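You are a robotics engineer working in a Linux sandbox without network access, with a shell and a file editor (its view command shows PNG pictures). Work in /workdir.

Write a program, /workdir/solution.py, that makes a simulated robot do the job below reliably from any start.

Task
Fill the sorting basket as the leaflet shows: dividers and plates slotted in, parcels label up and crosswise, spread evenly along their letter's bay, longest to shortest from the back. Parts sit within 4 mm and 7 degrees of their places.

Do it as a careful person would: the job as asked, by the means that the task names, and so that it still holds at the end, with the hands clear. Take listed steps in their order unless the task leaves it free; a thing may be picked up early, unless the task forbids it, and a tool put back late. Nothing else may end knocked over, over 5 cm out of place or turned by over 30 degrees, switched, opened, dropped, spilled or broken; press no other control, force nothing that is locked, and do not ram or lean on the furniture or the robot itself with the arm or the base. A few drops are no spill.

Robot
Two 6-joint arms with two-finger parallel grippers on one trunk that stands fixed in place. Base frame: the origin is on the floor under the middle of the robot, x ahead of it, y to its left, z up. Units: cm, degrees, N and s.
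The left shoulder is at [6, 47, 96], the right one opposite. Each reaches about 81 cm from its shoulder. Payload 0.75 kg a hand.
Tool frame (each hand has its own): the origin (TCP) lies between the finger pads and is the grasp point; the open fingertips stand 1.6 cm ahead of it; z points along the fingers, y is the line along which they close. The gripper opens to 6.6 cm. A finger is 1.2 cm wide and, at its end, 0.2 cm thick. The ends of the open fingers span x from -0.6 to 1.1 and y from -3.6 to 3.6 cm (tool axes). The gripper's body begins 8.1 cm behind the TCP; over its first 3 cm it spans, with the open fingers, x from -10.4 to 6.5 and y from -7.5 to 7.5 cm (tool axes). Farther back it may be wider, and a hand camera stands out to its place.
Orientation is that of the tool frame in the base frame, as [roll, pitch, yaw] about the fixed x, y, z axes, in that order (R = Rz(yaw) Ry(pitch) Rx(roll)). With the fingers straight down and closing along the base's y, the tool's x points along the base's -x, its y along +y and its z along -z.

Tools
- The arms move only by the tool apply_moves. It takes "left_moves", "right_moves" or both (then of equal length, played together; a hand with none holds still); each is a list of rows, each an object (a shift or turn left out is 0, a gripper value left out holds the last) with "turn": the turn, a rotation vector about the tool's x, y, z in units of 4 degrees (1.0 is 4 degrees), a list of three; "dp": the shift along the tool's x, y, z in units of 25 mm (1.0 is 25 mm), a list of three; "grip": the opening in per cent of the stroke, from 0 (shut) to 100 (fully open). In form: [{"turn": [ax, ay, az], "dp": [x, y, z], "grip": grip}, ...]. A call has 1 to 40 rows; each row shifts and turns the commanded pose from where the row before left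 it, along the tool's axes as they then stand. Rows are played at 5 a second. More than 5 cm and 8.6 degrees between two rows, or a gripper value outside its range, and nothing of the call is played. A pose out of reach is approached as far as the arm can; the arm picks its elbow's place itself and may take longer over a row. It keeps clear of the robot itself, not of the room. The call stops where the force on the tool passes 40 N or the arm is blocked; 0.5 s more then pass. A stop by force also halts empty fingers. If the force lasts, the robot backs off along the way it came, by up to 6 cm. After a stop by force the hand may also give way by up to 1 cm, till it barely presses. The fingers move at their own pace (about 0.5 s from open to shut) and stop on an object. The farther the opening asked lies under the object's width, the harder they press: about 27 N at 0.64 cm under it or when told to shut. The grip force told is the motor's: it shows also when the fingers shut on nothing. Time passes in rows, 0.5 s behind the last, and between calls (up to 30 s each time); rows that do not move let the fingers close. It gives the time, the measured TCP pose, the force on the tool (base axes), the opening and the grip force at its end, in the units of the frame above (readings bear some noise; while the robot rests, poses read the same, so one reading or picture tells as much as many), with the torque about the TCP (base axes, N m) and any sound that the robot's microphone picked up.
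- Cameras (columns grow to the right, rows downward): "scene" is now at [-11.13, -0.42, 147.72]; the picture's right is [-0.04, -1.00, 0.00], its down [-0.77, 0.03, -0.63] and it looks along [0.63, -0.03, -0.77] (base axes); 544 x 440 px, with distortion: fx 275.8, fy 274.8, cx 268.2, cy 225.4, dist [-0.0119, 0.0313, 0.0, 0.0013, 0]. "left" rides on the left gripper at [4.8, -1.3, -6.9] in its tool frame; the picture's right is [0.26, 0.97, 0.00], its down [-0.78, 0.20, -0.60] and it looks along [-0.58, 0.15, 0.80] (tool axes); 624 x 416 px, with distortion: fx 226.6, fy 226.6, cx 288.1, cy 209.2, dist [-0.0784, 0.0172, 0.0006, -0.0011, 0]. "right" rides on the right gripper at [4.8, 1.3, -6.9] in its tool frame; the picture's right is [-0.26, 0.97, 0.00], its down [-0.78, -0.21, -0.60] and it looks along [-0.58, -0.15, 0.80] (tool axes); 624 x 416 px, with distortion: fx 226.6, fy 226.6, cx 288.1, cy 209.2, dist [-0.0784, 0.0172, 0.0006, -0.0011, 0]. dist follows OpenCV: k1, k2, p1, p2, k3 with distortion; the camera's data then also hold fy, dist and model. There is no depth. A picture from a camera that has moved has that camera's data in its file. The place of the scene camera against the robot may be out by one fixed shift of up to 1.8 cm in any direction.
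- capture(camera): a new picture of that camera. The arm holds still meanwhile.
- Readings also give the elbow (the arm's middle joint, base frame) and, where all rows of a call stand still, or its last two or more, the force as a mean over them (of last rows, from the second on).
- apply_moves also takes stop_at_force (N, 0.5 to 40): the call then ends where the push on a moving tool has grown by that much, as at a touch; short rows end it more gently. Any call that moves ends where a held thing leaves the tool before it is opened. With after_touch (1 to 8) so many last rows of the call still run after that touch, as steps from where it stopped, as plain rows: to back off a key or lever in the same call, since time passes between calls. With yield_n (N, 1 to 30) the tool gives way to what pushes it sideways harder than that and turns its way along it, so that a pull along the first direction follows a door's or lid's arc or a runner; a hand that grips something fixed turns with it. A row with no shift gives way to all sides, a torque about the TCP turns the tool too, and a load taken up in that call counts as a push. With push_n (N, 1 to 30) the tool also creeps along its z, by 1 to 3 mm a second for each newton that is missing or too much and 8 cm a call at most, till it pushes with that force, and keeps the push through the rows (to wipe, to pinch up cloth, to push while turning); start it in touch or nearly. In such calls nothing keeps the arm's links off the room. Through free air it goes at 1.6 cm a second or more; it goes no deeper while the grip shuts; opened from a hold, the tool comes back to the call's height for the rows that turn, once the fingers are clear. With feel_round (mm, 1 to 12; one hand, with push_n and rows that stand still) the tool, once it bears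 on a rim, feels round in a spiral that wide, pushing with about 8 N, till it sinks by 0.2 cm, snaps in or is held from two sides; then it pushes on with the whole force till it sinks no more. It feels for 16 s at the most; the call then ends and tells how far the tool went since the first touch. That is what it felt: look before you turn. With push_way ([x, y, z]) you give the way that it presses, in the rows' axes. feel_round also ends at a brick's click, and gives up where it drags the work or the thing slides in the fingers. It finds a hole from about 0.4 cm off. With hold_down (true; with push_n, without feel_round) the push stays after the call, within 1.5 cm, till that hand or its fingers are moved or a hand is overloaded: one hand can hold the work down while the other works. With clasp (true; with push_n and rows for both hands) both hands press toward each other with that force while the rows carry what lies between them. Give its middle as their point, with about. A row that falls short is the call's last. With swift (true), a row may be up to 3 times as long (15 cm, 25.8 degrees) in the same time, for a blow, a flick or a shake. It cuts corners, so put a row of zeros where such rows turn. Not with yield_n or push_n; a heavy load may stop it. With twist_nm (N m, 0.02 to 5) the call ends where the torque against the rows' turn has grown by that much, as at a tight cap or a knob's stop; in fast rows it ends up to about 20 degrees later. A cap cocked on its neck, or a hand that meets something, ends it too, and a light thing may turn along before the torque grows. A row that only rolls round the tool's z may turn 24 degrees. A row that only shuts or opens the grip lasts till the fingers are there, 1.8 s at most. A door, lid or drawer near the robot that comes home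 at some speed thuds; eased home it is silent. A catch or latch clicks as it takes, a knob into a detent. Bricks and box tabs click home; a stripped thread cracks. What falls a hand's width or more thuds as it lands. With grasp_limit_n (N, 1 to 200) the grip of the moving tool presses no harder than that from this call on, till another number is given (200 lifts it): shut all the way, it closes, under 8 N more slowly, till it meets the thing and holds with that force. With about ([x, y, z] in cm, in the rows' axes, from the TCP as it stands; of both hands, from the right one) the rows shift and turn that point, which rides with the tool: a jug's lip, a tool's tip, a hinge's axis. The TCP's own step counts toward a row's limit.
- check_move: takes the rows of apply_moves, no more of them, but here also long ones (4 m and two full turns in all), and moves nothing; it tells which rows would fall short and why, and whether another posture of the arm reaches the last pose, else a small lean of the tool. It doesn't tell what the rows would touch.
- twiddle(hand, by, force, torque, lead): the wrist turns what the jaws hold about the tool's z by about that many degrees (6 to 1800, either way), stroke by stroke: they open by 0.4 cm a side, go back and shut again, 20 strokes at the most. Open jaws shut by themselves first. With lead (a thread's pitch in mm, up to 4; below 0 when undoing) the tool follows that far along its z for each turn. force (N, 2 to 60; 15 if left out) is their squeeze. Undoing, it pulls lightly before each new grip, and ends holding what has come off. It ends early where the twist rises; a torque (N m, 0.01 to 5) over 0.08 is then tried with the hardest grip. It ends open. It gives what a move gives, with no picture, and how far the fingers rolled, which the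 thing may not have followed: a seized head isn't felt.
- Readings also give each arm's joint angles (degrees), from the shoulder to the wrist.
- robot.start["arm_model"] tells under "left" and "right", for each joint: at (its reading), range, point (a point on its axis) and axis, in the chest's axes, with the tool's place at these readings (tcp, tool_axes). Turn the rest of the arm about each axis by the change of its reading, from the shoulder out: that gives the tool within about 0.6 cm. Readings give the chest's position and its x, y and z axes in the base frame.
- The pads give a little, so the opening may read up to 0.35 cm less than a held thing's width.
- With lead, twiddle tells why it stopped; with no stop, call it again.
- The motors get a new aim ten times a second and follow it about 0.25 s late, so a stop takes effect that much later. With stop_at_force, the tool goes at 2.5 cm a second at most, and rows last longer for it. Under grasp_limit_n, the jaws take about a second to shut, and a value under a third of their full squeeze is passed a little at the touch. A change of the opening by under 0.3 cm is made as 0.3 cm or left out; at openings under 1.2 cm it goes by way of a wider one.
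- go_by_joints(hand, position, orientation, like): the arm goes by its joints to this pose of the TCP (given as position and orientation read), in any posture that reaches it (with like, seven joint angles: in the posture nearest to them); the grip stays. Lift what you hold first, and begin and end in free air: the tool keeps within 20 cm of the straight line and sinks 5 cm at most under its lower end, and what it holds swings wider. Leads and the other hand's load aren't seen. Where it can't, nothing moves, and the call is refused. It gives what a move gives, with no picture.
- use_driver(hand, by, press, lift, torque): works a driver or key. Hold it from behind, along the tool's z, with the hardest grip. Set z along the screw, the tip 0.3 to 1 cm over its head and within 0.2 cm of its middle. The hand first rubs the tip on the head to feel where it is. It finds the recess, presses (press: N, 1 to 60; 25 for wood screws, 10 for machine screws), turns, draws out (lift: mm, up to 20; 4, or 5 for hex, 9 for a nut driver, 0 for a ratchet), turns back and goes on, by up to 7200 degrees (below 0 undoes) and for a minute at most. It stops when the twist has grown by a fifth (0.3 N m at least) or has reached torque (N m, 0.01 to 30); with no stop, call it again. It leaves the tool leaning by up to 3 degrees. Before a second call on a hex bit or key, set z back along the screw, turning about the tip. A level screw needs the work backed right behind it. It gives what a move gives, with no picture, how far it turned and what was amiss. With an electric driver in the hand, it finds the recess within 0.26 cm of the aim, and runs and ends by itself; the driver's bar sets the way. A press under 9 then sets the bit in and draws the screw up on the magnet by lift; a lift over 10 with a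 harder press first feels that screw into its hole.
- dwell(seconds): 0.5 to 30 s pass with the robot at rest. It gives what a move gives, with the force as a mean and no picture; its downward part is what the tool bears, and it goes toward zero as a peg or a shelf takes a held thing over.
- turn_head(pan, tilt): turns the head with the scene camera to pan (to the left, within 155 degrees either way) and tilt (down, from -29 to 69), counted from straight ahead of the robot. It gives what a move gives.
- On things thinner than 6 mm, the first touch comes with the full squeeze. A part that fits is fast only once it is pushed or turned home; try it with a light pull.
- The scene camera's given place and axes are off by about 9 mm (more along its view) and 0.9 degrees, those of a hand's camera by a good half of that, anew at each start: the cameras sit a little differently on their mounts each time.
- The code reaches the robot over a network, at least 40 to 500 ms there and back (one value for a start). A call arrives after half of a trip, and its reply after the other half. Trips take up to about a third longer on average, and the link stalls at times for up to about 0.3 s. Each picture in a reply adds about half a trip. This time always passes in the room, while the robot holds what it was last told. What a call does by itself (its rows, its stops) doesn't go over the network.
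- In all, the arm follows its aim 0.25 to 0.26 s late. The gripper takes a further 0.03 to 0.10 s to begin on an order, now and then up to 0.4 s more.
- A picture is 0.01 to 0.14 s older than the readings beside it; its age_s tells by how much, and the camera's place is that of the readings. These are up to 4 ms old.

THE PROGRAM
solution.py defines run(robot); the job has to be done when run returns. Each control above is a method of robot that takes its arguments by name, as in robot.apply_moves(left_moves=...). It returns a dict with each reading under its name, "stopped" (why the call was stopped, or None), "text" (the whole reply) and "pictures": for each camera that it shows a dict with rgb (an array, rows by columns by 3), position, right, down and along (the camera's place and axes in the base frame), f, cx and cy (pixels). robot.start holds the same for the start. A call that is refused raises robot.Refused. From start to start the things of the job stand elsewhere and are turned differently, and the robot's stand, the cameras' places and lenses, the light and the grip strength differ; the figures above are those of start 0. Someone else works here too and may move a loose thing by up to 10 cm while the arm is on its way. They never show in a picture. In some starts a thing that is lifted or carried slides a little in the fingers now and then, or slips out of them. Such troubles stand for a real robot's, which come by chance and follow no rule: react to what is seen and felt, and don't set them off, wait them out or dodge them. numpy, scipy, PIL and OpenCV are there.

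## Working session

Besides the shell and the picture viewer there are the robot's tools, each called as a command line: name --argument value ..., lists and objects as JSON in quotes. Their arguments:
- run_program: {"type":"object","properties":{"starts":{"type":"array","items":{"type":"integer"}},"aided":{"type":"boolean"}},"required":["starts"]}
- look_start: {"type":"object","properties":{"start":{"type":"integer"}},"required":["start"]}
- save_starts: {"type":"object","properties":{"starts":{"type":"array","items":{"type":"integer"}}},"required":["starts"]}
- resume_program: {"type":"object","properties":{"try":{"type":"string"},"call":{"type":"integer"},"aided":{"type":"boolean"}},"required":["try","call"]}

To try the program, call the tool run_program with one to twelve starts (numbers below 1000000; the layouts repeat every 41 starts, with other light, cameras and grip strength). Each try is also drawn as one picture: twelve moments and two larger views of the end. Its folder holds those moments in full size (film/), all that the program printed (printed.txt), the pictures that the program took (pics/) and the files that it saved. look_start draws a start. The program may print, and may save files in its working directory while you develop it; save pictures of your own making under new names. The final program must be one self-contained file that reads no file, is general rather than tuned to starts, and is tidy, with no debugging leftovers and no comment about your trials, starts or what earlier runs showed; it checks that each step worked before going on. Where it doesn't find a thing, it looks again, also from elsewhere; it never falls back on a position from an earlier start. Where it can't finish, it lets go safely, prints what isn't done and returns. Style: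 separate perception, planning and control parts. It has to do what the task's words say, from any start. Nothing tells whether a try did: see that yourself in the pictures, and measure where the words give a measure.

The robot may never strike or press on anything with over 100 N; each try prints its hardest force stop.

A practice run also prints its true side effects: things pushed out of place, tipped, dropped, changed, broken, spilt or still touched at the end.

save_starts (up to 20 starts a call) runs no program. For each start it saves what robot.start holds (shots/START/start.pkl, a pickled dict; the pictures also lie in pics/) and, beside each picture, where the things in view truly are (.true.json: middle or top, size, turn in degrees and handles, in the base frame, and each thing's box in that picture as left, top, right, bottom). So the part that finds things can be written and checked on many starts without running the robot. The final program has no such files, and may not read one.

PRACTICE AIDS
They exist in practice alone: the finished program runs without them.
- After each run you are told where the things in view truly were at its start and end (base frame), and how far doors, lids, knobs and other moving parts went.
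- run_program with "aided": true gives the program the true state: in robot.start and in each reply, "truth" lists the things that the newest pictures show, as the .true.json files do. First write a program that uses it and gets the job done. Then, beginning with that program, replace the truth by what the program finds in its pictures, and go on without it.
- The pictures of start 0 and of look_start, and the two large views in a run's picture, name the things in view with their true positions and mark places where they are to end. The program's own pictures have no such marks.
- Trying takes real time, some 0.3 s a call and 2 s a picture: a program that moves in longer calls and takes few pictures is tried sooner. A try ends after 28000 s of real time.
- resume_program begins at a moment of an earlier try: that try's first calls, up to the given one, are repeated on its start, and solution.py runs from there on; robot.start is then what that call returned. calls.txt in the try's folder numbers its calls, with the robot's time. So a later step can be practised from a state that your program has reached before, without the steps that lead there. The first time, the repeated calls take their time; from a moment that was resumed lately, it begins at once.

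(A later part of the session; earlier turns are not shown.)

View /workdir/tmp/m.png

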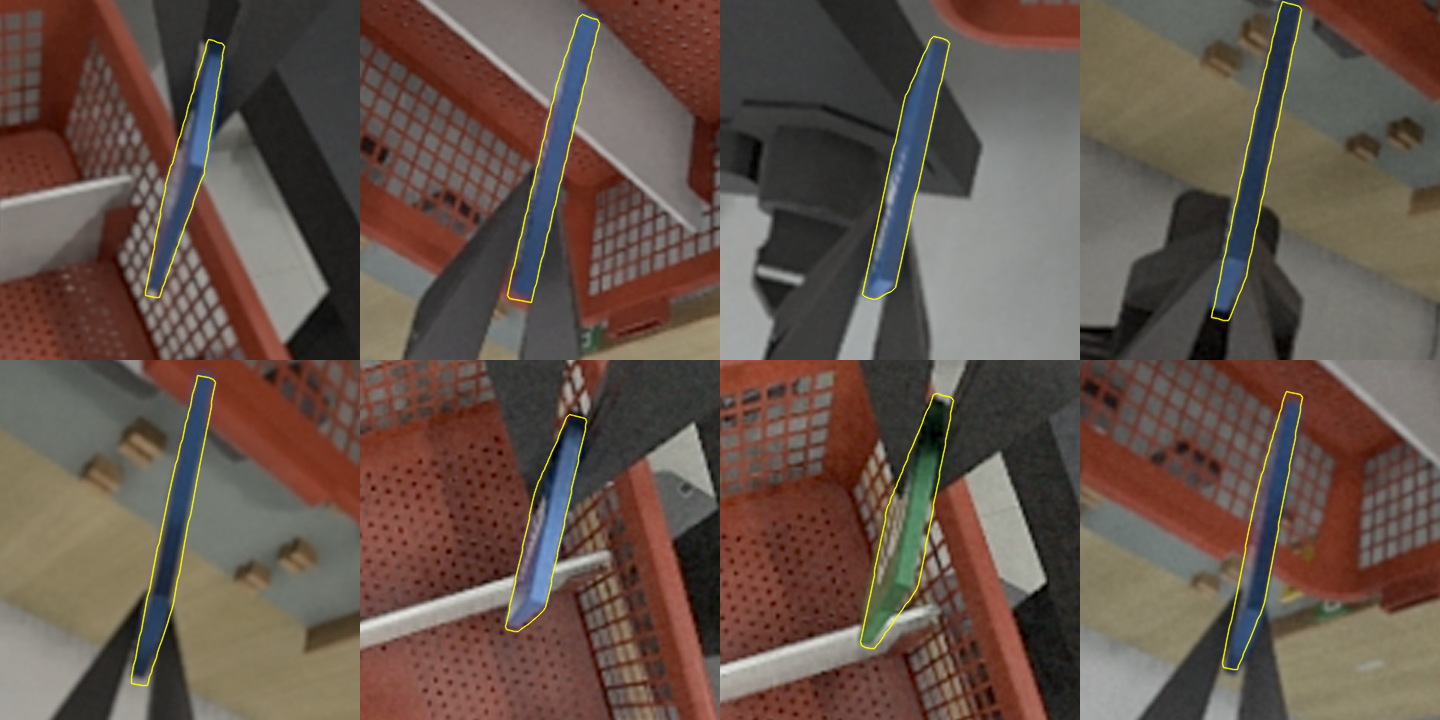

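```bash
cd /workdir && cat src/10_geometry.py src/20_robot.py src/30_kit.py src/35_world.py
```

```text
"""Fill the sorting basket as its leaflet shows.

Lengths are in cm and angles in degrees. A pose is a 4 x 4 matrix, and most helpers also take stacks of poses.
The file has five parts: geometry and models, perception, planning, control, and the job itself.
"""
import collections
import contextlib
import copy
import functools
import itertools
from dataclasses import dataclass, field

import cv2
import numpy as np
from scipy import ndimage
from scipy.optimize import least_squares, linear_sum_assignment
from scipy.spatial import cKDTree
from scipy.spatial.transform import Rotation


class Trouble(Exception):
    """A step could not be done as planned."""


# ======================================================================================================================
# Geometry
# ======================================================================================================================

def shift(x=0.0, y=0.0, z=0.0):
    """The pose that only shifts."""
    x, y, z = np.broadcast_arrays(x, y, z)
    out = np.tile(np.eye(4), x.shape + (1, 1))
    out[..., :3, 3] = np.stack([x, y, z], axis=-1)
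    return out


def turn(axis, angle):
    """The pose that only turns, about the axis 'x', 'y' or 'z'."""
    angle = np.radians(angle)
    i, j = {"x": (1, 2), "y": (2, 0), "z": (0, 1)}[axis]
    out = np.tile(np.eye(4), np.shape(angle) + (1, 1))
    out[..., i, i] = out[..., j, j] = np.cos(angle)
    out[..., j, i] = np.sin(angle)
    out[..., i, j] = -np.sin(angle)
    return out


def make_pose(rotation, position):
    out = np.eye(4)
    out[:3, :3], out[:3, 3] = rotation, position
    return out


def flat_pose(x, y, z, yaw):
    return shift(x, y, z) @ turn("z", yaw)


def from_vector(vector):
    """The pose of a shift and a rotation vector."""
    return make_pose(Rotation.from_rotvec(vector[3:], degrees=True).as_matrix(), vector[:3])


def to_vector(pose):
    return np.r_[pose[:3, 3], Rotation.from_matrix(pose[:3, :3]).as_rotvec(degrees=True)]


def inverse(pose):
    out = np.zeros_like(pose)
    out[..., :3, :3] = np.swapaxes(pose[..., :3, :3], -1, -2)
    out[..., :3, 3:] = -out[..., :3, :3] @ pose[..., :3, 3:]
    out[..., 3, 3] = 1
    return out


def apply(pose, points):
    return np.asarray(points) @ np.swapaxes(pose[..., :3, :3], -1, -2) + pose[..., None, :3, 3]


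def yaw_of(pose):
    return np.degrees(np.arctan2(pose[..., 1, 0], pose[..., 0, 0]))


def levelled(pose, z):
    """The level pose at a height that has the place and the heading of a pose."""
    return flat_pose(*pose[:2, 3], z, yaw_of(pose))


def wrap(angle, period=360.0):
    return (angle + period / 2) % period - period / 2


def unit(vector):
    return vector / np.linalg.norm(vector, axis=-1, keepdims=True)


def difference(a, b):
    """How far two poses lie apart, as a length and an angle."""
    vector = to_vector(inverse(a) @ b)
    return np.linalg.norm(vector[:3]), np.linalg.norm(vector[3:])


def alike(a, b, length, angle):
    return all(np.less_equal(difference(a, b), (length, angle)))


def blend(a, b, step=0.5, angle=3.0):
    """Poses along the straight way from a to b, without a."""
    length, swing = difference(a, b)
    count = int(max(length / step, swing / angle)) + 1
    vector = to_vector(inverse(a) @ b)
    return np.array([a @ from_vector(vector * k / count) for k in range(1, count + 1)])


def grid(*axes):
    """All combinations of the values on the axes, as one array for each axis."""
    return [values.ravel() for values in np.meshgrid(*axes, indexing="ij")]


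def box_edges(low, high, spacing):
    """Points on the edges of a box."""
    points = np.column_stack(grid(*[np.linspace(a, b, int(np.ceil((b - a) / spacing)) + 1) for a, b in zip(low, high)]))
    return points[(np.isclose(points, low) | np.isclose(points, high)).sum(axis=1) >= 2]


def box_corners(half):
    return np.column_stack(grid((-1, 1), (-1, 1), (-1, 1))) * half


def box_distance(points, low, high):
    """The distance of points from a box, below zero inside it."""
    beyond = np.maximum(low - points, points - high)
    return np.linalg.norm(np.maximum(beyond, 0), axis=-1) + np.minimum(beyond.max(axis=-1), 0)


# ======================================================================================================================
# Model of the robot
# ======================================================================================================================

HANDS = ("left", "right")
SIDE = {"left": 1, "right": -1}
SHOULDER = {hand: np.array([6.0, 47.0 * SIDE[hand], 96.0]) for hand in HANDS}
ELBOW_OFFSET, UPPER_ARM, FOREARM, WRIST_TO_TCP = 5.96, 30.0, 30.0, 19.98
JOINT_LOW = np.array([-100.0, -95.0, 27.0, -130.0, 12.0, -170.0])
JOINT_HIGH = np.array([100.0, 66.0, 160.0, 130.0, 120.0, 170.0])
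JOINT_LEVER = np.array([1.0, 1.0, 0.6, 0.35, 0.35, 0.15])  # cm that the hand moves for one degree, roughly
LINK_MASSES = ((0.8, 1.6, 21.0), (0.79, 0.0, 10.6), (0.32, 0.0, 25.2), (0.41, 0.0, 4.6), (0.7, -2.0, 9.5))  # kg, x, z
PLATFORM_FRONT, PLATFORM_TOP = 20.0, 84.0

FULL_OPENING, FINGERTIP = 6.6, 1.6
PAD = np.array([0.15, 0.0, 0.9])  # where the fingers press, in the tool frame
# Cross-sections of a finger: z, least x, greatest x, and how far its outside lies beyond half the opening.
FINGER = np.array([(-7.4, -2.6, 2.6, 3.1), (-5.0, -2.6, 2.6, 2.7), (-4.0, -2.3, 2.3, 2.55), (-3.0, -2.1, 2.0, 2.15),
                   (-2.0, -1.8, 1.9, 1.75), (-1.0, -1.3, 1.6, 1.35), (0.0, -0.75, 1.25, 0.85), (1.0, -0.5, 0.85, 0.4),
                   (1.6, -0.35, 0.7, 0.15)])
# The corners of a finger's front end as its camera sees them: x, how far beyond half the opening, z.
FINGER_END = np.array([(0.8, 0.03, 1.6), (0.8, 0.18, 1.6), (-0.23, 0.03, 1.6),
                       (1.48, 0.45, -2.0), (1.48, 2.0, -2.0), (-1.58, 0.45, -2.0)])


def other(hand):
    return HANDS[1 - HANDS.index(hand)]


def read_tool(reply, hand):
    """The tool pose as the robot reads it."""
    rotation = Rotation.from_euler("xyz", reply[hand + "_orientation"], degrees=True)
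    return make_pose(rotation.as_matrix(), reply[hand + "_position"])


def link_frames(hand, joints):
    """The frames of the six links, each with its origin on its joint."""
    q, sign = np.moveaxis(np.asarray(joints, float), -1, 0), -SIDE[hand]
    steps = (shift(*SHOULDER[hand]) @ turn("z", sign * q[0]), turn("y", q[1]),
             shift(ELBOW_OFFSET, 0, UPPER_ARM) @ turn("y", q[2]), shift(z=FOREARM) @ turn("z", sign * q[3]),
             turn("y", q[4]), turn("z", sign * q[5]))
    return list(itertools.accumulate(steps, np.matmul))


def tool_pose(hand, joints):
    return link_frames(hand, joints)[-1] @ shift(z=WRIST_TO_TCP)


def solve_joints(hand, tool, excess=0.001):
    """The joint angles for a tool pose, with the elbow up; not a number where it is out of reach by the excess."""
    wrist = tool[..., :3, 3] - WRIST_TO_TCP * tool[..., :3, 2] - SHOULDER[hand]
    upper, bend = np.hypot(ELBOW_OFFSET, UPPER_ARM), np.arctan2(ELBOW_OFFSET, UPPER_ARM)
    cosine = ((wrist ** 2).sum(axis=-1) - upper ** 2 - FOREARM ** 2) / (2 * upper * FOREARM)
    elbow = np.arccos(np.where(abs(cosine) < 1 + excess, np.clip(cosine, -1, 1), np.nan))
    waist = np.arctan2(wrist[..., 1], wrist[..., 0])
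    shoulder = (np.arctan2(np.hypot(wrist[..., 0], wrist[..., 1]), wrist[..., 2]) - bend
                - np.arctan2(FOREARM * np.sin(elbow), upper + FOREARM * np.cos(elbow)))
    rest = inverse(turn("z", np.degrees(waist)) @ turn("y", np.degrees(shoulder + elbow + bend))) @ tool
    sign = -SIDE[hand]
    return np.degrees(np.stack([sign * waist, shoulder, elbow + bend,
                                sign * np.arctan2(rest[..., 1, 2], rest[..., 0, 2]),
                                np.arccos(np.clip(rest[..., 2, 2], -1, 1)),
                                sign * np.arctan2(rest[..., 2, 1], -rest[..., 2, 0])], axis=-1))


class ArmModel:
    """How an arm truly stands for what it reads, given the errors of its joints, base, gripper and camera mount."""

    DOUBT = np.array([[2.0] * 6, [0.3] * 5 + [0.01], [0.15] * 3 + [0.5] * 3, [0.5, 0.5, 1.0] + [0.5] * 3])

    def __init__(self, hand, told_mount, errors=np.zeros((4, 6))):
        self.hand, self.told_mount, self.errors = hand, told_mount, errors
        self.base = shift(*SHOULDER[hand]) @ from_vector(errors[1]) @ shift(*-SHOULDER[hand])
        self.gripper, self.mount = from_vector(errors[2]), told_mount @ from_vector(errors[3])

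    def tool(self, reading):
        return self.base @ tool_pose(self.hand, reading + self.errors[0]) @ self.gripper

    def joints(self, reading):
        """The joint angles at which a faultless arm has its tool where this one has."""
        return reading + wrap(solve_joints(self.hand, self.tool(reading), np.inf) - reading)

    def reading(self, joints):
        tool = inverse(self.base) @ tool_pose(self.hand, joints) @ inverse(self.gripper)
        return joints + wrap(solve_joints(self.hand, tool, np.inf) - self.errors[0] - joints)


def joint_room(joints):
    """The degrees left to the nearest end of a joint's working range, far below zero for a pose out of reach."""
    return np.nan_to_num(np.minimum(joints - JOINT_LOW, JOINT_HIGH - joints).min(axis=-1), nan=-99.0)


def gravity_moments(hand, joints):
    """The moment of the arm's weight about each joint, in kg cm."""
    frames, sign = link_frames(hand, joints), -SIDE[hand]
    moments = np.zeros(np.shape(joints))
    for link, (mass, x, z) in enumerate(LINK_MASSES, start=1):
        centre = (frames[link] @ [x, 0, z, 1])[..., :3]
        for joint in range(link + 1):
            axis = frames[joint][..., :3, 1] if joint in (1, 2, 4) else sign * frames[joint][..., :3, 2]
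            moments[..., joint] += mass * (np.cross(centre - frames[joint][..., :3, 3], [0, 0, -1]) * axis).sum(-1)
    return moments


def body_boxes(hand):
    """Boxes round the gripper's rail, camera, camera stalk, motor, rear housing and wrist, in the tool frame."""
    near, far = sorted((-0.3 * SIDE[hand], -2.7 * SIDE[hand]))
    return np.array([[(-2.1, -7.7, -9.8), (2.1, 7.7, -7.4)], [(4.2, near, -9.3), (6.4, far, -7.2)],
                     [(1.0, near, -11.0), (5.5, far, -8.6)], [(-6.0, -2.3, -13.7), (1.5, 2.3, -9.0)],
                     [(-11.5, -2.3, -13.7), (-6.0, 2.3, -9.7)], [(-2.8, -2.8, -23.0), (2.8, 2.8, -13.7)]])


def finger_section(z):
    return [np.interp(z, FINGER[:, 0], FINGER[:, k]) for k in (1, 2, 3)]


def finger_points(opening):
    """Points on the edges of both fingers, for one opening or for many."""
    z = np.r_[np.arange(-7.4, 0, 0.8), np.arange(0, FINGERTIP + 0.1, 0.4)]
    low, high, outside = finger_section(z)
    edges = ((low, 0 * z), (high, 0 * z), (low, outside), (high, outside), ((low + high) / 2, outside))
    points = np.vstack([np.column_stack([x, y, z]) for x, y in edges])
    points = points + np.multiply.outer(opening, [[0, 0.5, 0]])
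    return np.concatenate([points, points * [1, -1, 1]], axis=-2)


BODY_POINTS = {hand: np.vstack([box_edges(low, high, 0.8 if high[2] > -13 else 2.0) for low, high in body_boxes(hand)])
               for hand in HANDS}


def gripper_points(hand, opening):
    fingers = finger_points(opening)
    body = np.broadcast_to(BODY_POINTS[hand], fingers.shape[:-2] + BODY_POINTS[hand].shape)
    return np.concatenate([fingers, body], axis=-2)


def gripper_distance(hand, points, narrowest, widest):
    """The distance of points in the tool frame from a gripper whose fingers move between two openings."""
    x, y, z = np.moveaxis(points, -1, 0)
    low, high, outside = finger_section(z)
    beyond = np.stack([np.maximum(low - x, x - high), np.maximum(narrowest / 2 - abs(y), abs(y) - widest / 2 - outside),
                       np.maximum(FINGER[0, 0] - z, z - FINGERTIP)])
    distance = 0.93 * np.linalg.norm(np.maximum(beyond, 0), axis=0)
    for box in body_boxes(hand):
        distance = np.minimum(distance, box_distance(points, *box))
    return distance


# ======================================================================================================================
# Model of the kit
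#
# The basket frame lies on the middle of the basket's floor, with x to its back and y to its left. The frame of a part
# lies in its middle: x along its length, y across it, z up, so that a parcel's letter stands upright toward +y.
# ======================================================================================================================

TABLE_TOP, BOARD_TOP, BASKET_FLOOR = 75.0, 75.8, 76.2
BOARD_HALF, LIP_HALF, BASKET_ON_BOARD = np.array([19.0, 44.0]), np.array([0.5, 44.0, 1.5]), 1.2
LEAFLET_FOOT, LEAFLET_SIDE, LEAFLET_SLOPE, LEAFLET_TOP = 23.0, 8.0, 1.8, 103.0  # from the middle of the board
TABLE_FRONT, TABLE_SIDE = -20.5, 58.0  # from the middle of the board
FLOOR_HALF, RIM_HALF, RIM_TOP = np.array([12.3, 16.3]), np.array([15.7, 19.6]), 10.7
RIM_PINCH, RIM_WIDTH = (-14.9, 9.7), 1.4  # x and z at which the front rim is held, and its width
SLOT_Y, RIB_TOP = 5.57, 5.75
POCKET_X, POCKET_TOP, POCKET_FLOOR = 15.1, 12.4, 10.85
BAY_Y = {"A": 11.17, "B": 0.0, "C": -11.17}
HOLE_STEP = np.array([0.78, 0.39])
# The strokes of the letters, for a height of 1.
LETTERS = {"A": [[(-0.38, -0.48), (0, 0.5), (0.4, -0.5)], [(-0.25, -0.18), (0.28, -0.2)]],
           "B": [[(0.13, 0.03), (0.26, 0.21), (0.18, 0.44), (-0.37, 0.48), (-0.37, -0.47), (0.06, -0.51), (0.3, -0.33),
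                  (0.32, -0.15), (0.13, 0.03), (-0.37, 0.04)]],
           "C": [[(0.3, 0.38), (0.07, 0.5), (-0.21, 0.4), (-0.38, 0.1), (-0.28, -0.32), (-0.06, -0.5), (0.17, -0.49),
                  (0.3, -0.39)]]}


@dataclass(eq=False)
class Part:
    name: str
    kind: str
    size: np.ndarray
    place: np.ndarray  # in the basket frame
    letter: str = ""
    letter_height: float = 0.0
    label_skew: float = 0.0


def divider(name, y):
    return Part(name, "divider", np.array([27.2, 0.4, 7.8]), flat_pose(0, y, 3.9, 0))


def plate(letter):
    place = flat_pose(POCKET_X, BAY_Y[letter], POCKET_FLOOR + 2.75, -90)
    return Part(f"plate {letter}", "plate", np.array([4.0, 0.4, 5.5]), place, letter)


def parcel(name, letter, x, size, *label):
    place = flat_pose(x, BAY_Y[letter], size[2] / 2, -90)
    return Part(f"{name} parcel", "parcel", np.array(size), place, letter, *label)


# What the leaflet shows, in the order of its steps.
DIVIDERS = [divider("left divider", SLOT_Y), divider("right divider", -SLOT_Y)]
PLATES = [plate("A"), plate("C"), plate("B")]
PARCELS = [parcel("thick", "A", 8.68, (8.9, 4.9, 4.0), 2.01, -2.0),
           parcel("flat", "A", 1.68, (7.7, 4.1, 1.9), 1.97, 0.0),
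           parcel("tiny", "A", -9.48, (4.7, 2.9, 1.8), 1.52, 1.7),
           parcel("roll", "A", -4.3, (6.5, 3.0, 2.4), 1.57, 0.0),
           parcel("long", "B", 7.9, (9.1, 4.5, 3.0), 2.2, 0.0),
           parcel("short", "B", -0.03, (6.9, 3.9, 2.6), 2.2, 1.0),
           parcel("slim", "B", -7.9, (5.5, 2.9, 2.0), 1.66, 0.0),
           parcel("wide", "C", 7.98, (8.5, 5.3, 2.6), 2.07, -1.1),
           parcel("square", "C", -0.12, (6.1, 4.9, 3.2), 2.11, 0.0),
           parcel("stubby", "C", -8.03, (4.9, 3.3, 2.8), 1.84, 1.1)]
PARTS = DIVIDERS + PLATES + PARCELS


FLIPS = np.array([np.eye(4), turn("z", 180), turn("x", 180), turn("y", 180)])  # a box looks the same after these


def turned_like(pose, model):
    """Of the two ways round in which a divider or a plate looks the same, the one that is nearer to a model."""
    return pose if pose[:3, 0] @ model[:3, 0] > 0 else pose @ FLIPS[1]


def is_hole(index):
    """Whether the basket's floor has a hole at these (row, half column) numbers; its middle has a blank patch."""
    row, column = np.moveaxis(index, -1, 0)
    blank = (row >= -2) & (row <= 3) & (column >= -12) & (column <= 14)
    return (abs(row) <= 14) & (abs(column) <= 38) & ((row + column) % 2 == 0) & ~blank


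def basket_height(x, y):
    """The height of the basket over its floor at places in its frame, and not a number beside it."""
    corner = 1.5
    beyond = np.hypot(np.maximum(abs(x) - FLOOR_HALF[0] + corner, 0), np.maximum(abs(y) - FLOOR_HALF[1] + corner, 0))
    height = np.interp(beyond - corner, [0, 1.7, 2.0, 3.45], [0, 8.9, RIM_TOP, RIM_TOP], right=np.nan)
    height = np.where((abs(x) < 5.4) & (height > 10), 11.3, height)
    height = np.where((abs(x) > 11.6) & (abs(abs(y) - SLOT_Y) < 0.5), np.maximum(height, RIB_TOP), height)
    pocket = (abs(x - POCKET_X) < 0.6) & (abs(wrap(y, BAY_Y["A"])) < 2.35) & (abs(y) < 15)
    return np.where(pocket, POCKET_TOP, height)


def rounded_outline(half, radius, z):
    """Points round a level rectangle with round corners."""
    angle = np.radians(np.linspace(0, 90, 4))
    quarter = np.column_stack([half[0] - radius + radius * np.cos(angle), half[1] - radius + radius * np.sin(angle)])
    flat = np.vstack([quarter * signs for signs in ((1, 1), (-1, 1), (-1, -1), (1, -1))])
    return np.column_stack([flat, np.full(len(flat), z)])


BASKET_SHAPE = np.vstack([rounded_outline(RIM_HALF, 4.0, RIM_TOP - 0.2), rounded_outline(FLOOR_HALF + 0.2, 1.5, -0.4)])
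# Points on the outer edge of the rim, beside the corners, handles and pockets, each with its outward direction.
RIM_EDGE = np.array([(-15.55, y, 10.45, -1, 0, 0) for y in np.arange(-15, 15.1, 1.25)]
                    + [(15.55, side * y, 10.45, 1, 0, 0) for side in (1, -1) for y in (3.5, 4.5, 5.5, 6.5, 7.5, 15)]
                    + [(end * x, side * 19.33, 10.45, 0, side, 0) for side in (1, -1) for end in (1, -1)
                       for x in (6.5, 7.5, 8.5, 9.5, 10.5, 11.5)])


def shape_of(part):
    """Points whose hull is the part."""
    half = part.size / 2
    if part.kind == "parcel":
        return np.vstack([rounded_outline(half - inset, 0.45 - inset, sign * (half[2] - drop))
                          for inset, drop in ((0.0, 0.45), (0.13, 0.13), (0.4, 0.0)) for sign in (-1, 1)])
    corners = box_corners(half)
    if part.kind == "divider":
        corners[corners[:, 2] < 0, 0] *= 0.89
    return corners


def label_half(parcel):
    return np.array([min(4.1, parcel.size[0] - 1.85), parcel.size[1] - 0.65]) / 2


def stand_of(part, pose):
    """The wooden stand that holds a divider or a plate at first, as a pose and half its size."""
    half = np.array([11.0, 1.1, 1.0]) if part.kind == "divider" else np.array([2.5, 1.0, 0.7])
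    return levelled(pose, BOARD_TOP + half[2]), half


class World:
    """What is known of the room: where the basket stands and where each part lies."""

    def __init__(self, basket):
        self.home = self.basket = basket
        self.poses = {}  # of the parts that are at rest
        self.last_seen = {}  # the points at which parts went missing
        self.stands = []  # each as a pose and half its size

    @property
    def board(self):
        return self.home @ shift(-BASKET_ON_BOARD, 0, BOARD_TOP - BASKET_FLOOR)

    def target(self, part):
        return self.basket @ part.place

    def in_basket(self, pose):
        return (abs((inverse(self.basket) @ pose)[:2, 3]) < RIM_HALF).all()

    def move_basket(self, basket):
        """The basket has moved with all that is in it."""
        for part, pose in self.poses.items():
            if self.in_basket(pose):
                self.poses[part] = basket @ inverse(self.basket) @ pose
        self.basket = basket

    def forget(self, part):
        self.last_seen[part] = self.poses.pop(part)[:3, 3]

    def settle(self, part, pose):
        """Enters a measured pose. A slot holds a divider or a plate more exactly than pictures can tell."""
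        slots = [self.target(each) for each in PARTS if each.kind == part.kind != "parcel"]
        self.poses[part] = next((slot for slot in slots if alike(turned_like(pose, slot), slot, 0.45, 5.0)), pose)

    def add_stands(self):
        self.stands = [stand_of(part, pose) for part, pose in self.poses.items()
                       if part.kind != "parcel" and pose[2, 2] > 0.7]

    def sort_dividers(self):
        """The dividers are alike, so the one that lies farther to the left is taken for the left one."""
        poses = [self.poses.pop(part) for part in DIVIDERS if part in self.poses]
        self.poses.update(zip(DIVIDERS, sorted(poses, key=lambda pose: -pose[1, 3])))

    def with_basket(self, basket):
        """The world as it would be with the basket at another place."""
        world = copy.copy(self)
        world.poses = dict(self.poses)
        world.move_basket(basket)
        return world

    @staticmethod
    def _local(frame, places):
        return np.moveaxis((places[..., :2] - frame[:2, 3]) @ frame[:2, :2], -1, 0)

    def ground(self, places):
        """The height of the table, the board or the basket's floor at these places."""
        height = np.full(places.shape[:-1], TABLE_TOP)
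        for frame, half in ((self.board, BOARD_HALF), (self.basket, FLOOR_HALF)):
            x, y = self._local(frame, places)
            height = np.where((abs(x) < half[0]) & (abs(y) < half[1]), frame[2, 3], height)
        return height

    def on_table(self, places):
        x, y = self._local(self.board, places)
        return (x > TABLE_FRONT) & (abs(y) < TABLE_SIDE) & ((x < LEAFLET_FOOT) | (y < LEAFLET_SIDE))

    def fixtures(self, places):
        """The height of the basket's walls, the leaflet and the robot's own stand, and 0 elsewhere."""
        wall = np.nan_to_num(basket_height(*self._local(self.basket, places)))
        x, y = self._local(self.board, places)
        leaflet = np.minimum(TABLE_TOP + (x - LEAFLET_FOOT) * LEAFLET_SLOPE, LEAFLET_TOP)
        shoulder = np.hypot(places[..., 0] - SHOULDER["left"][0], abs(places[..., 1]) - SHOULDER["left"][1])
        return np.max([(wall > 0) * (BASKET_FLOOR + wall), (x > LEAFLET_FOOT) * (y > LEAFLET_SIDE) * leaflet,
                       (places[..., 0] < PLATFORM_FRONT) * PLATFORM_TOP, (shoulder < 11) * 104.0], axis=0)

    def is_free(self, point, without=()):
        return all(box_distance(apply(inverse(pose), [point]), -part.size / 2, part.size / 2) > 0.5
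                   for part, pose in self.poses.items() if part not in without)

    def is_vacant(self, slot):
        return all(difference(slot, taken)[0] > 2 for taken in self.poses.values())

    def in_place(self, part, length, angle):
        return part in self.poses and alike(self.poses[part], self.target(part), length, angle)

    def boxes(self, without=None):
        """The board's lip and the parts at rest, each as a pose and half its size."""
        lip = (self.board @ shift(BOARD_HALF[0], 0, LIP_HALF[2]), LIP_HALF)
        return [lip] + [(pose, part.size / 2) for part, pose in self.poses.items() if part is not without]


class Relief:
    """The room as a map of heights."""

    CELL, CORNER, CELLS = 0.25, np.array([5.0, -72.0]), np.array([400, 576])

    def __init__(self, world, without=None, more_boxes=(), sink_ground=0.0):
        places = self.CORNER + self.CELL * (np.moveaxis(np.indices(self.CELLS), 0, -1) + 0.5)
        self.heights = np.maximum(world.ground(places) - sink_ground, world.fixtures(places)).astype(np.float32)
        for pose, half in [*world.boxes(without), *more_boxes]:
            corners = apply(pose, box_corners(half))
            cells = (corners[:, 1::-1] - self.CORNER[::-1]) / self.CELL - 0.5
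            top = cv2.fillConvexPoly(np.zeros_like(self.heights), cv2.convexHull(np.round(8 * cells).astype(np.int32)),
                                     float(corners[:, 2].max()), shift=3)
            self.heights = np.maximum(self.heights, top)

    def at(self, points):
        cells = np.clip(((points[..., :2] - self.CORNER) / self.CELL).astype(int), 0, self.CELLS - 1)
        return self.heights[cells[..., 0], cells[..., 1]]
```

```bash
cd /workdir && cat src/62_rig.py src/63_eyes.py
```

```text
# ======================================================================================================================
# Control: both arms in the known world
# ======================================================================================================================

@dataclass
class Held:
    part: Part
    grip: np.ndarray  # the tool's pose in the part's frame
    width: float
    origin: np.ndarray  # the pose from which the part was taken

    def __post_init__(self):
        self.first_grip = self.grip

    @property
    def final_grip(self):
        """The grip once the part is in place. A slot swings a plate back a little about the line between the fingers."""
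        give = 0.0 if self.part.kind != "plate" else 10.0 if self.width > 1 else 3.0
        swing = to_vector(inverse(self.grip) @ self.first_grip)[4]
        return self.grip @ shift(*PAD) @ turn("y", np.clip(swing, -give, give)) @ shift(*-PAD)


class Rig:
    """Takes the hands where they are wanted, one at a time, with the other arm out of the way."""

    PARKING = {hand: solve_joints(hand, shift(31, 46 * SIDE[hand], 108) @ turn("y", 180)) for hand in HANDS}

    def __init__(self, robot):
        self.robot = robot
        self.calibration = Calibration(robot.start)
        self.arms = {hand: Arm(robot, hand, self.calibration) for hand in HANDS}
        self.held = dict.fromkeys(HANDS)
        self.world = None

    def holder(self):
        return next((hand for hand in HANDS if self.held[hand]), None)

    def points(self, hand):
        """Points on the gripper and on what it holds, in the tool frame."""
        points, held = gripper_points(hand, self.arms[hand].opening), self.held[hand]
        return np.vstack([points, held_points(held.part, held.grip)]) if held else points

    def obstacles(self, hand):
        obstacles, rival = Obstacles(self.world), other(hand)
        arm, held = self.arms[rival], self.held[rival]
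        if not self.parked(rival):
            to_tool = inverse(arm.tool)
            obstacles.airborne.append(lambda p: gripper_distance(rival, apply(to_tool, p), arm.opening, arm.opening))
            if held:
                half = held.part.size / 2
                obstacles.airborne.append(lambda p: box_distance(apply(held.grip @ to_tool, p), -half, half))
        return obstacles

    def parked(self, hand):
        return travel(self.arms[hand].joints, self.PARKING[hand]) < 9

    def speed(self, hand):
        return 3.0 if self.held[hand] else 4.5

    def route(self, hand, joints):
        arm = self.arms[hand]
        arm.follow(plan_route(self.obstacles(hand), hand, arm.joints, joints, self.points(hand)), self.speed(hand))

    def park(self, *hands):
        for hand in sorted(hands, key=lambda hand: -self.arms[hand].tool[2, 3]):
            if not self.parked(hand):
                self.route(hand, self.PARKING[hand])

    def go(self, hand, tool):
        self.park(other(hand))
        self.route(hand, solve_joints(hand, tool))

    def open(self, hand, opening=FULL_OPENING):
        if abs(self.arms[hand].opening - opening) > 0.2:
            self.arms[hand].grip(opening)

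    def viewpoints(self, hand, target, distances, lowest=0.0):
        obstacles = self.obstacles(hand) if self.held[other(hand)] else Obstacles(self.world)
        return find_viewpoints(obstacles, hand, self.arms[hand].model.mount, np.asarray(target, float), distances,
                               self.points(hand), lowest)

    def go_to_view(self, hand, viewpoints, costs):
        """Goes to the cheapest viewpoint to which the arm has a route. Tells whether there is one."""
        arm = self.arms[hand]
        for best in np.argsort(costs + 0.02 * travel(viewpoints.joints, arm.joints))[:min(np.isfinite(costs).sum(), 4)]:
            if not self.held[other(hand)]:
                self.park(other(hand))
            try:
                route = plan_route(self.obstacles(hand), hand, arm.joints, viewpoints.joints[best], self.points(hand))
            except Trouble:
                continue
            arm.follow(route, self.speed(hand))
            return True
        return False


# ======================================================================================================================
# Control: where to look
# ======================================================================================================================

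class Eyes:
    """Takes the cameras to what has to be seen, and enters what they show in the world."""

    SURVEY = {"left": ((-11, 29), (-11, 41), (1, 41), (1, 29), (13, 29), (13, 41)),
              "right": ((-11, -28), (-8, -38), (8, -38), (2, -27), (12, -27))}  # on the board

    def __init__(self, rig):
        self.rig = rig
        self.tints = {}
        self.scene_error = np.eye(4)
        self.vouched_for = set()  # parts that have just been seen well

    @property
    def world(self):
        return self.rig.world

    def picture(self, hand):
        view = View(self.rig.robot.capture(camera=hand)["pictures"][hand], hand, self.rig.arms[hand].opening)
        view.board_tint = self.tints.get(hand)
        return self.rig.calibration.correct(view)

    def overview(self):
        return View(self.rig.robot.capture(camera="scene")["pictures"]["scene"])

    def look_at(self, point, hands=HANDS, earlier=(), lowest=0.0):
        """A near and steep picture of a point, from another side than the earlier ones, or None."""
        choices = []
        for hand in hands:
            options = self.rig.viewpoints(hand, point, (22, 26, 31), lowest)
            costs = 0.2 * options.distance + 0.002 * options.tilt ** 2
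            for view in earlier:
                costs = costs + 8 * ramp(options.sight @ unit(point - view.pose[:3, 3]), 0.85, 1.0)
            choices.append((costs.min(initial=np.inf) + 3 * self.rig.parked(hand), hand, options, costs))
        for _, hand, options, costs in sorted(choices, key=lambda choice: choice[0]):
            if self.rig.go_to_view(hand, options, costs):
                return self.picture(hand)
        return None

    # The basket

    def find_basket(self):
        """Finds the basket, and learns from its floor where the hands and their cameras truly are."""
        rig, rough = self.rig, spot_basket(View(self.rig.robot.start["pictures"]["scene"]))
        for pan, tilt in ((0, 50), (15, 45), (-15, 45), (0, 60)):
            if rough is None:
                rig.robot.turn_head(pan=pan, tilt=tilt)
                rough = spot_basket(self.overview())
        if rough is None:
            raise Trouble("the basket is not to be seen")
        rig.world = World(rough)
        rig.park(*HANDS)
        for hand in HANDS:
            rig.open(hand)
        if self.study_floor(7, doubt=5.0, lowest=BASKET_FLOOR + 18) < 4:
            raise Trouble("a hand's camera does not make out the basket's floor")
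        for hand in 2 * HANDS:
            basket = rig.calibration.add_fingers(hand)
            if basket is not None:
                self.world.basket = basket
        self.world.home = self.world.basket
        self.scene_error = self.world.basket @ inverse(rough)

    def study_floor(self, count, doubt, lowest=0.0):
        """Refines the calibration by looks at the basket's floor. Tells how many were good for the worse hand."""
        self.rig.calibration.new_basket_place(self.world.basket)
        return min([self._study_floor(hand, count, doubt, lowest) for hand in sorted(HANDS, key=self.rig.parked)])

    def _study_floor(self, hand, count, doubt, lowest):
        calibration, good = self.rig.calibration, 0
        tried = [sighting.view.joints for sighting, _ in calibration.sightings if sighting.view.hand == hand]
        spots = itertools.cycle(((0, 0), (4, 8), (4, -8), (-4, 6), (-4, -6)))
        for spot in itertools.islice(spots, 2 * count + 2):
            options = self.rig.viewpoints(hand, (self.world.basket @ shift(*spot))[:3, 3], (22, 26, 30, 35), lowest)
            novelty = np.min([np.linalg.norm((options.joints - joints) * [2, 1.5, 1, 1, 1, 0.5], axis=1)
                              for joints in tried] + [np.full(len(options.joints), 90.0)], axis=0)
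            if not self.rig.go_to_view(hand, options, 0.3 * options.distance + 0.002 * options.tilt ** 2 - 0.1 * novelty):
                continue
            view = self.picture(hand)
            tried.append(view.joints)
            sighting = sight_floor(view, self.world.basket, doubt if good < 3 else 1.5)
            basket = calibration.add(sighting) if sighting and sighting.certain else None
            if basket is not None:
                self.world.move_basket(basket)
                good += 1
                if good == count:
                    break
        return good

    def track_basket(self, view, **options):
        """Corrects the basket's pose from a view. Tells whether the view showed it."""
        basket = sight_basket(view, self.world.basket, **options)
        if basket is not None:
            self.world.move_basket(basket)
        return basket is not None

    def track_basket_by_both(self):
        """Corrects the basket's pose by the mean of what both hands' cameras show."""
        poses = [sight_basket(self.picture(hand), self.world.basket, doubt=0.5, trust=6.0) for hand in HANDS]
        if poses := [pose for pose in poses if pose is not None]:
            self.world.move_basket(levelled(np.mean(poses, axis=0), BASKET_FLOOR))

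    def relocate_basket(self):
        """Finds the basket anew, first from afar and then from near by. Gives the last view."""
        self.rig.park(*HANDS)
        rough, views = spot_basket(self.overview()), []
        if rough is not None and not alike(self.scene_error @ rough, self.world.basket, 2.0, 6.0):
            self.world.move_basket(self.scene_error @ rough)
        for spot in ((0, 0), (-5, 0), (-3, 11), (-3, -11), (4, 11), (4, -11)):
            if view := self.look_at((self.world.basket @ shift(*spot))[:3, 3], earlier=views):
                views.append(view)
                if self.track_basket(view, trust=0.0):
                    return view
        if not (views and self.track_basket(views[0])):
            raise Trouble("the basket's floor is not to be seen")
        return views[0]

    # Parts at rest

    def missing(self):
        held = [held.part for held in self.rig.held.values() if held]
        return [part for part in PARTS if part not in self.world.poses and part not in held]

    def survey(self):
        """Finds the parts on the board on both sides of the basket."""
        world, zones = self.world, []
        for hand in sorted(HANDS, key=self.rig.parked):
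            points = apply(world.board, [(x, y, 3.0) for x, y in self.SURVEY[hand]])
            views = list(filter(None, (self.look_at(point, [hand], lowest=BOARD_TOP + 15) for point in points)))
            if not views:
                raise Trouble(f"the {hand} hand's camera does not get to see the board")
            self.tints[hand] = board_tint(views, world)
            for view in views:
                view.board_tint = self.tints[hand]
            zones.append(Zone(views, (world.board @ shift(0, 34 * SIDE[hand]))[:3, 3], 26.0))
        find_parts(zones, PARTS, world)
        world.add_stands()
        world.sort_dividers()

    def search(self, part, near):
        """Looks for a part round a point, and then all over the table. Tells whether it is found."""
        if part.kind != "parcel" and self.world.in_basket(shift(*near)) and self.world.is_vacant(self.world.target(part)):
            self.world.poses[part] = self.world.target(part)
            self.measure(part)
            if part in self.world.poses:
                return True
        spots = apply(self.world.board, np.column_stack(grid((-12, 2, 16, 28), range(-49, 50, 14), (0,))))
        spots = spots[self.world.on_table(spots)]
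        spots = spots[np.argsort(np.linalg.norm((spots - near)[:, :2], axis=1))]
        return self._find_at(part, near, 3) or any(self._find_at(part, spot, 2) for spot in spots)

    def _find_at(self, part, spot, looks):
        spot, views = np.r_[spot[:2], self.world.ground(spot) + 3.0], []
        while len(views) < looks and (view := self.look_at(spot, earlier=views)):
            views.append(view)
        if views:
            find_parts([Zone(views, spot, 12.0)], self.missing(), self.world)
        if part in self.world.poses:
            self.vouched_for.add(part)
        return part in self.world.poses

    def confirm(self, part, hand):
        """Corrects the pose of the part under a hand. Tells whether it is there, and else takes a better look."""
        view, vouched_for = self.picture(hand), part in self.vouched_for
        self.vouched_for.discard(part)
        if self.world.in_basket(self.world.poses[part]):
            self.track_basket(view)
        pose = refit_resting(view, part, self.world)
        if pose is not None:
            self.world.poses[part] = pose
        elif not vouched_for:
            self.measure(part)
            self.vouched_for |= {part} & self.world.poses.keys()
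        return pose is not None or vouched_for

    def measure(self, part, view=None):
        """Measures where a part lies, in a view or in better ones. Forgets it if it is gone. Gives the last view."""
        world, views = self.world, []
        for looks in range(3):
            if looks or not view:
                view = self.look_at(world.poses[part][:3, 3], earlier=views) or view
                views += [view] if view else []
            if view and (not world.in_basket(world.poses[part]) or self.track_basket(view) or looks == 2):
                pose = refit_resting(view, part, world)
                if pose is not None:
                    world.settle(part, pose)
                    return view
        world.forget(part)
        return view

    # Parts in the hand

    def watch(self, hand):
        """Brings the free hand's camera to see the face, an edge and the foot of a held plate. Tells whether it did."""
        looker, held = other(hand), self.rig.held[hand]
        pose = self.rig.arms[hand].tool @ inverse(held.grip)
        self.rig.open(looker)
        options = self.rig.viewpoints(looker, (pose @ shift(z=-2.0))[:3, 3], (20, 24, 29))
        costs = 0.15 * options.distance + 10 * ((abs(options.sight @ pose[:3, :3]) - 0.57) ** 2).sum(axis=1)
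        costs[options.sight[:, 1] * SIDE[looker] > -0.25] = np.inf
        return self.rig.go_to_view(looker, options, costs + 2.0 * (options.sight[:, 0] < 0))

    def held_pose(self, view, hand, lowest=0.0):
        """Where a view shows the part that a hand holds, or None. A plate has to be seen from the other hand."""
        held, arm = self.rig.held[hand], self.rig.arms[hand]
        pose = arm.tool @ inverse(held.grip)
        if held.part.kind == "parcel":
            return refit_held_parcel(view, held.part, pose, arm.tool)
        if held.part.kind == "plate" and view.hand != hand:
            return refit_held_plate(view, held.part, pose, arm.tool, arm.opening, lowest)
        return None

    def check_grip(self, hand, looker=None):
        """Corrects what is known of how a hand holds its part. Gives the picture."""
        view = self.picture(looker or hand)
        pose = self.held_pose(view, hand)
        if pose is not None:
            self.rig.held[hand].grip = inverse(pose) @ self.rig.arms[hand].tool
        return view
```

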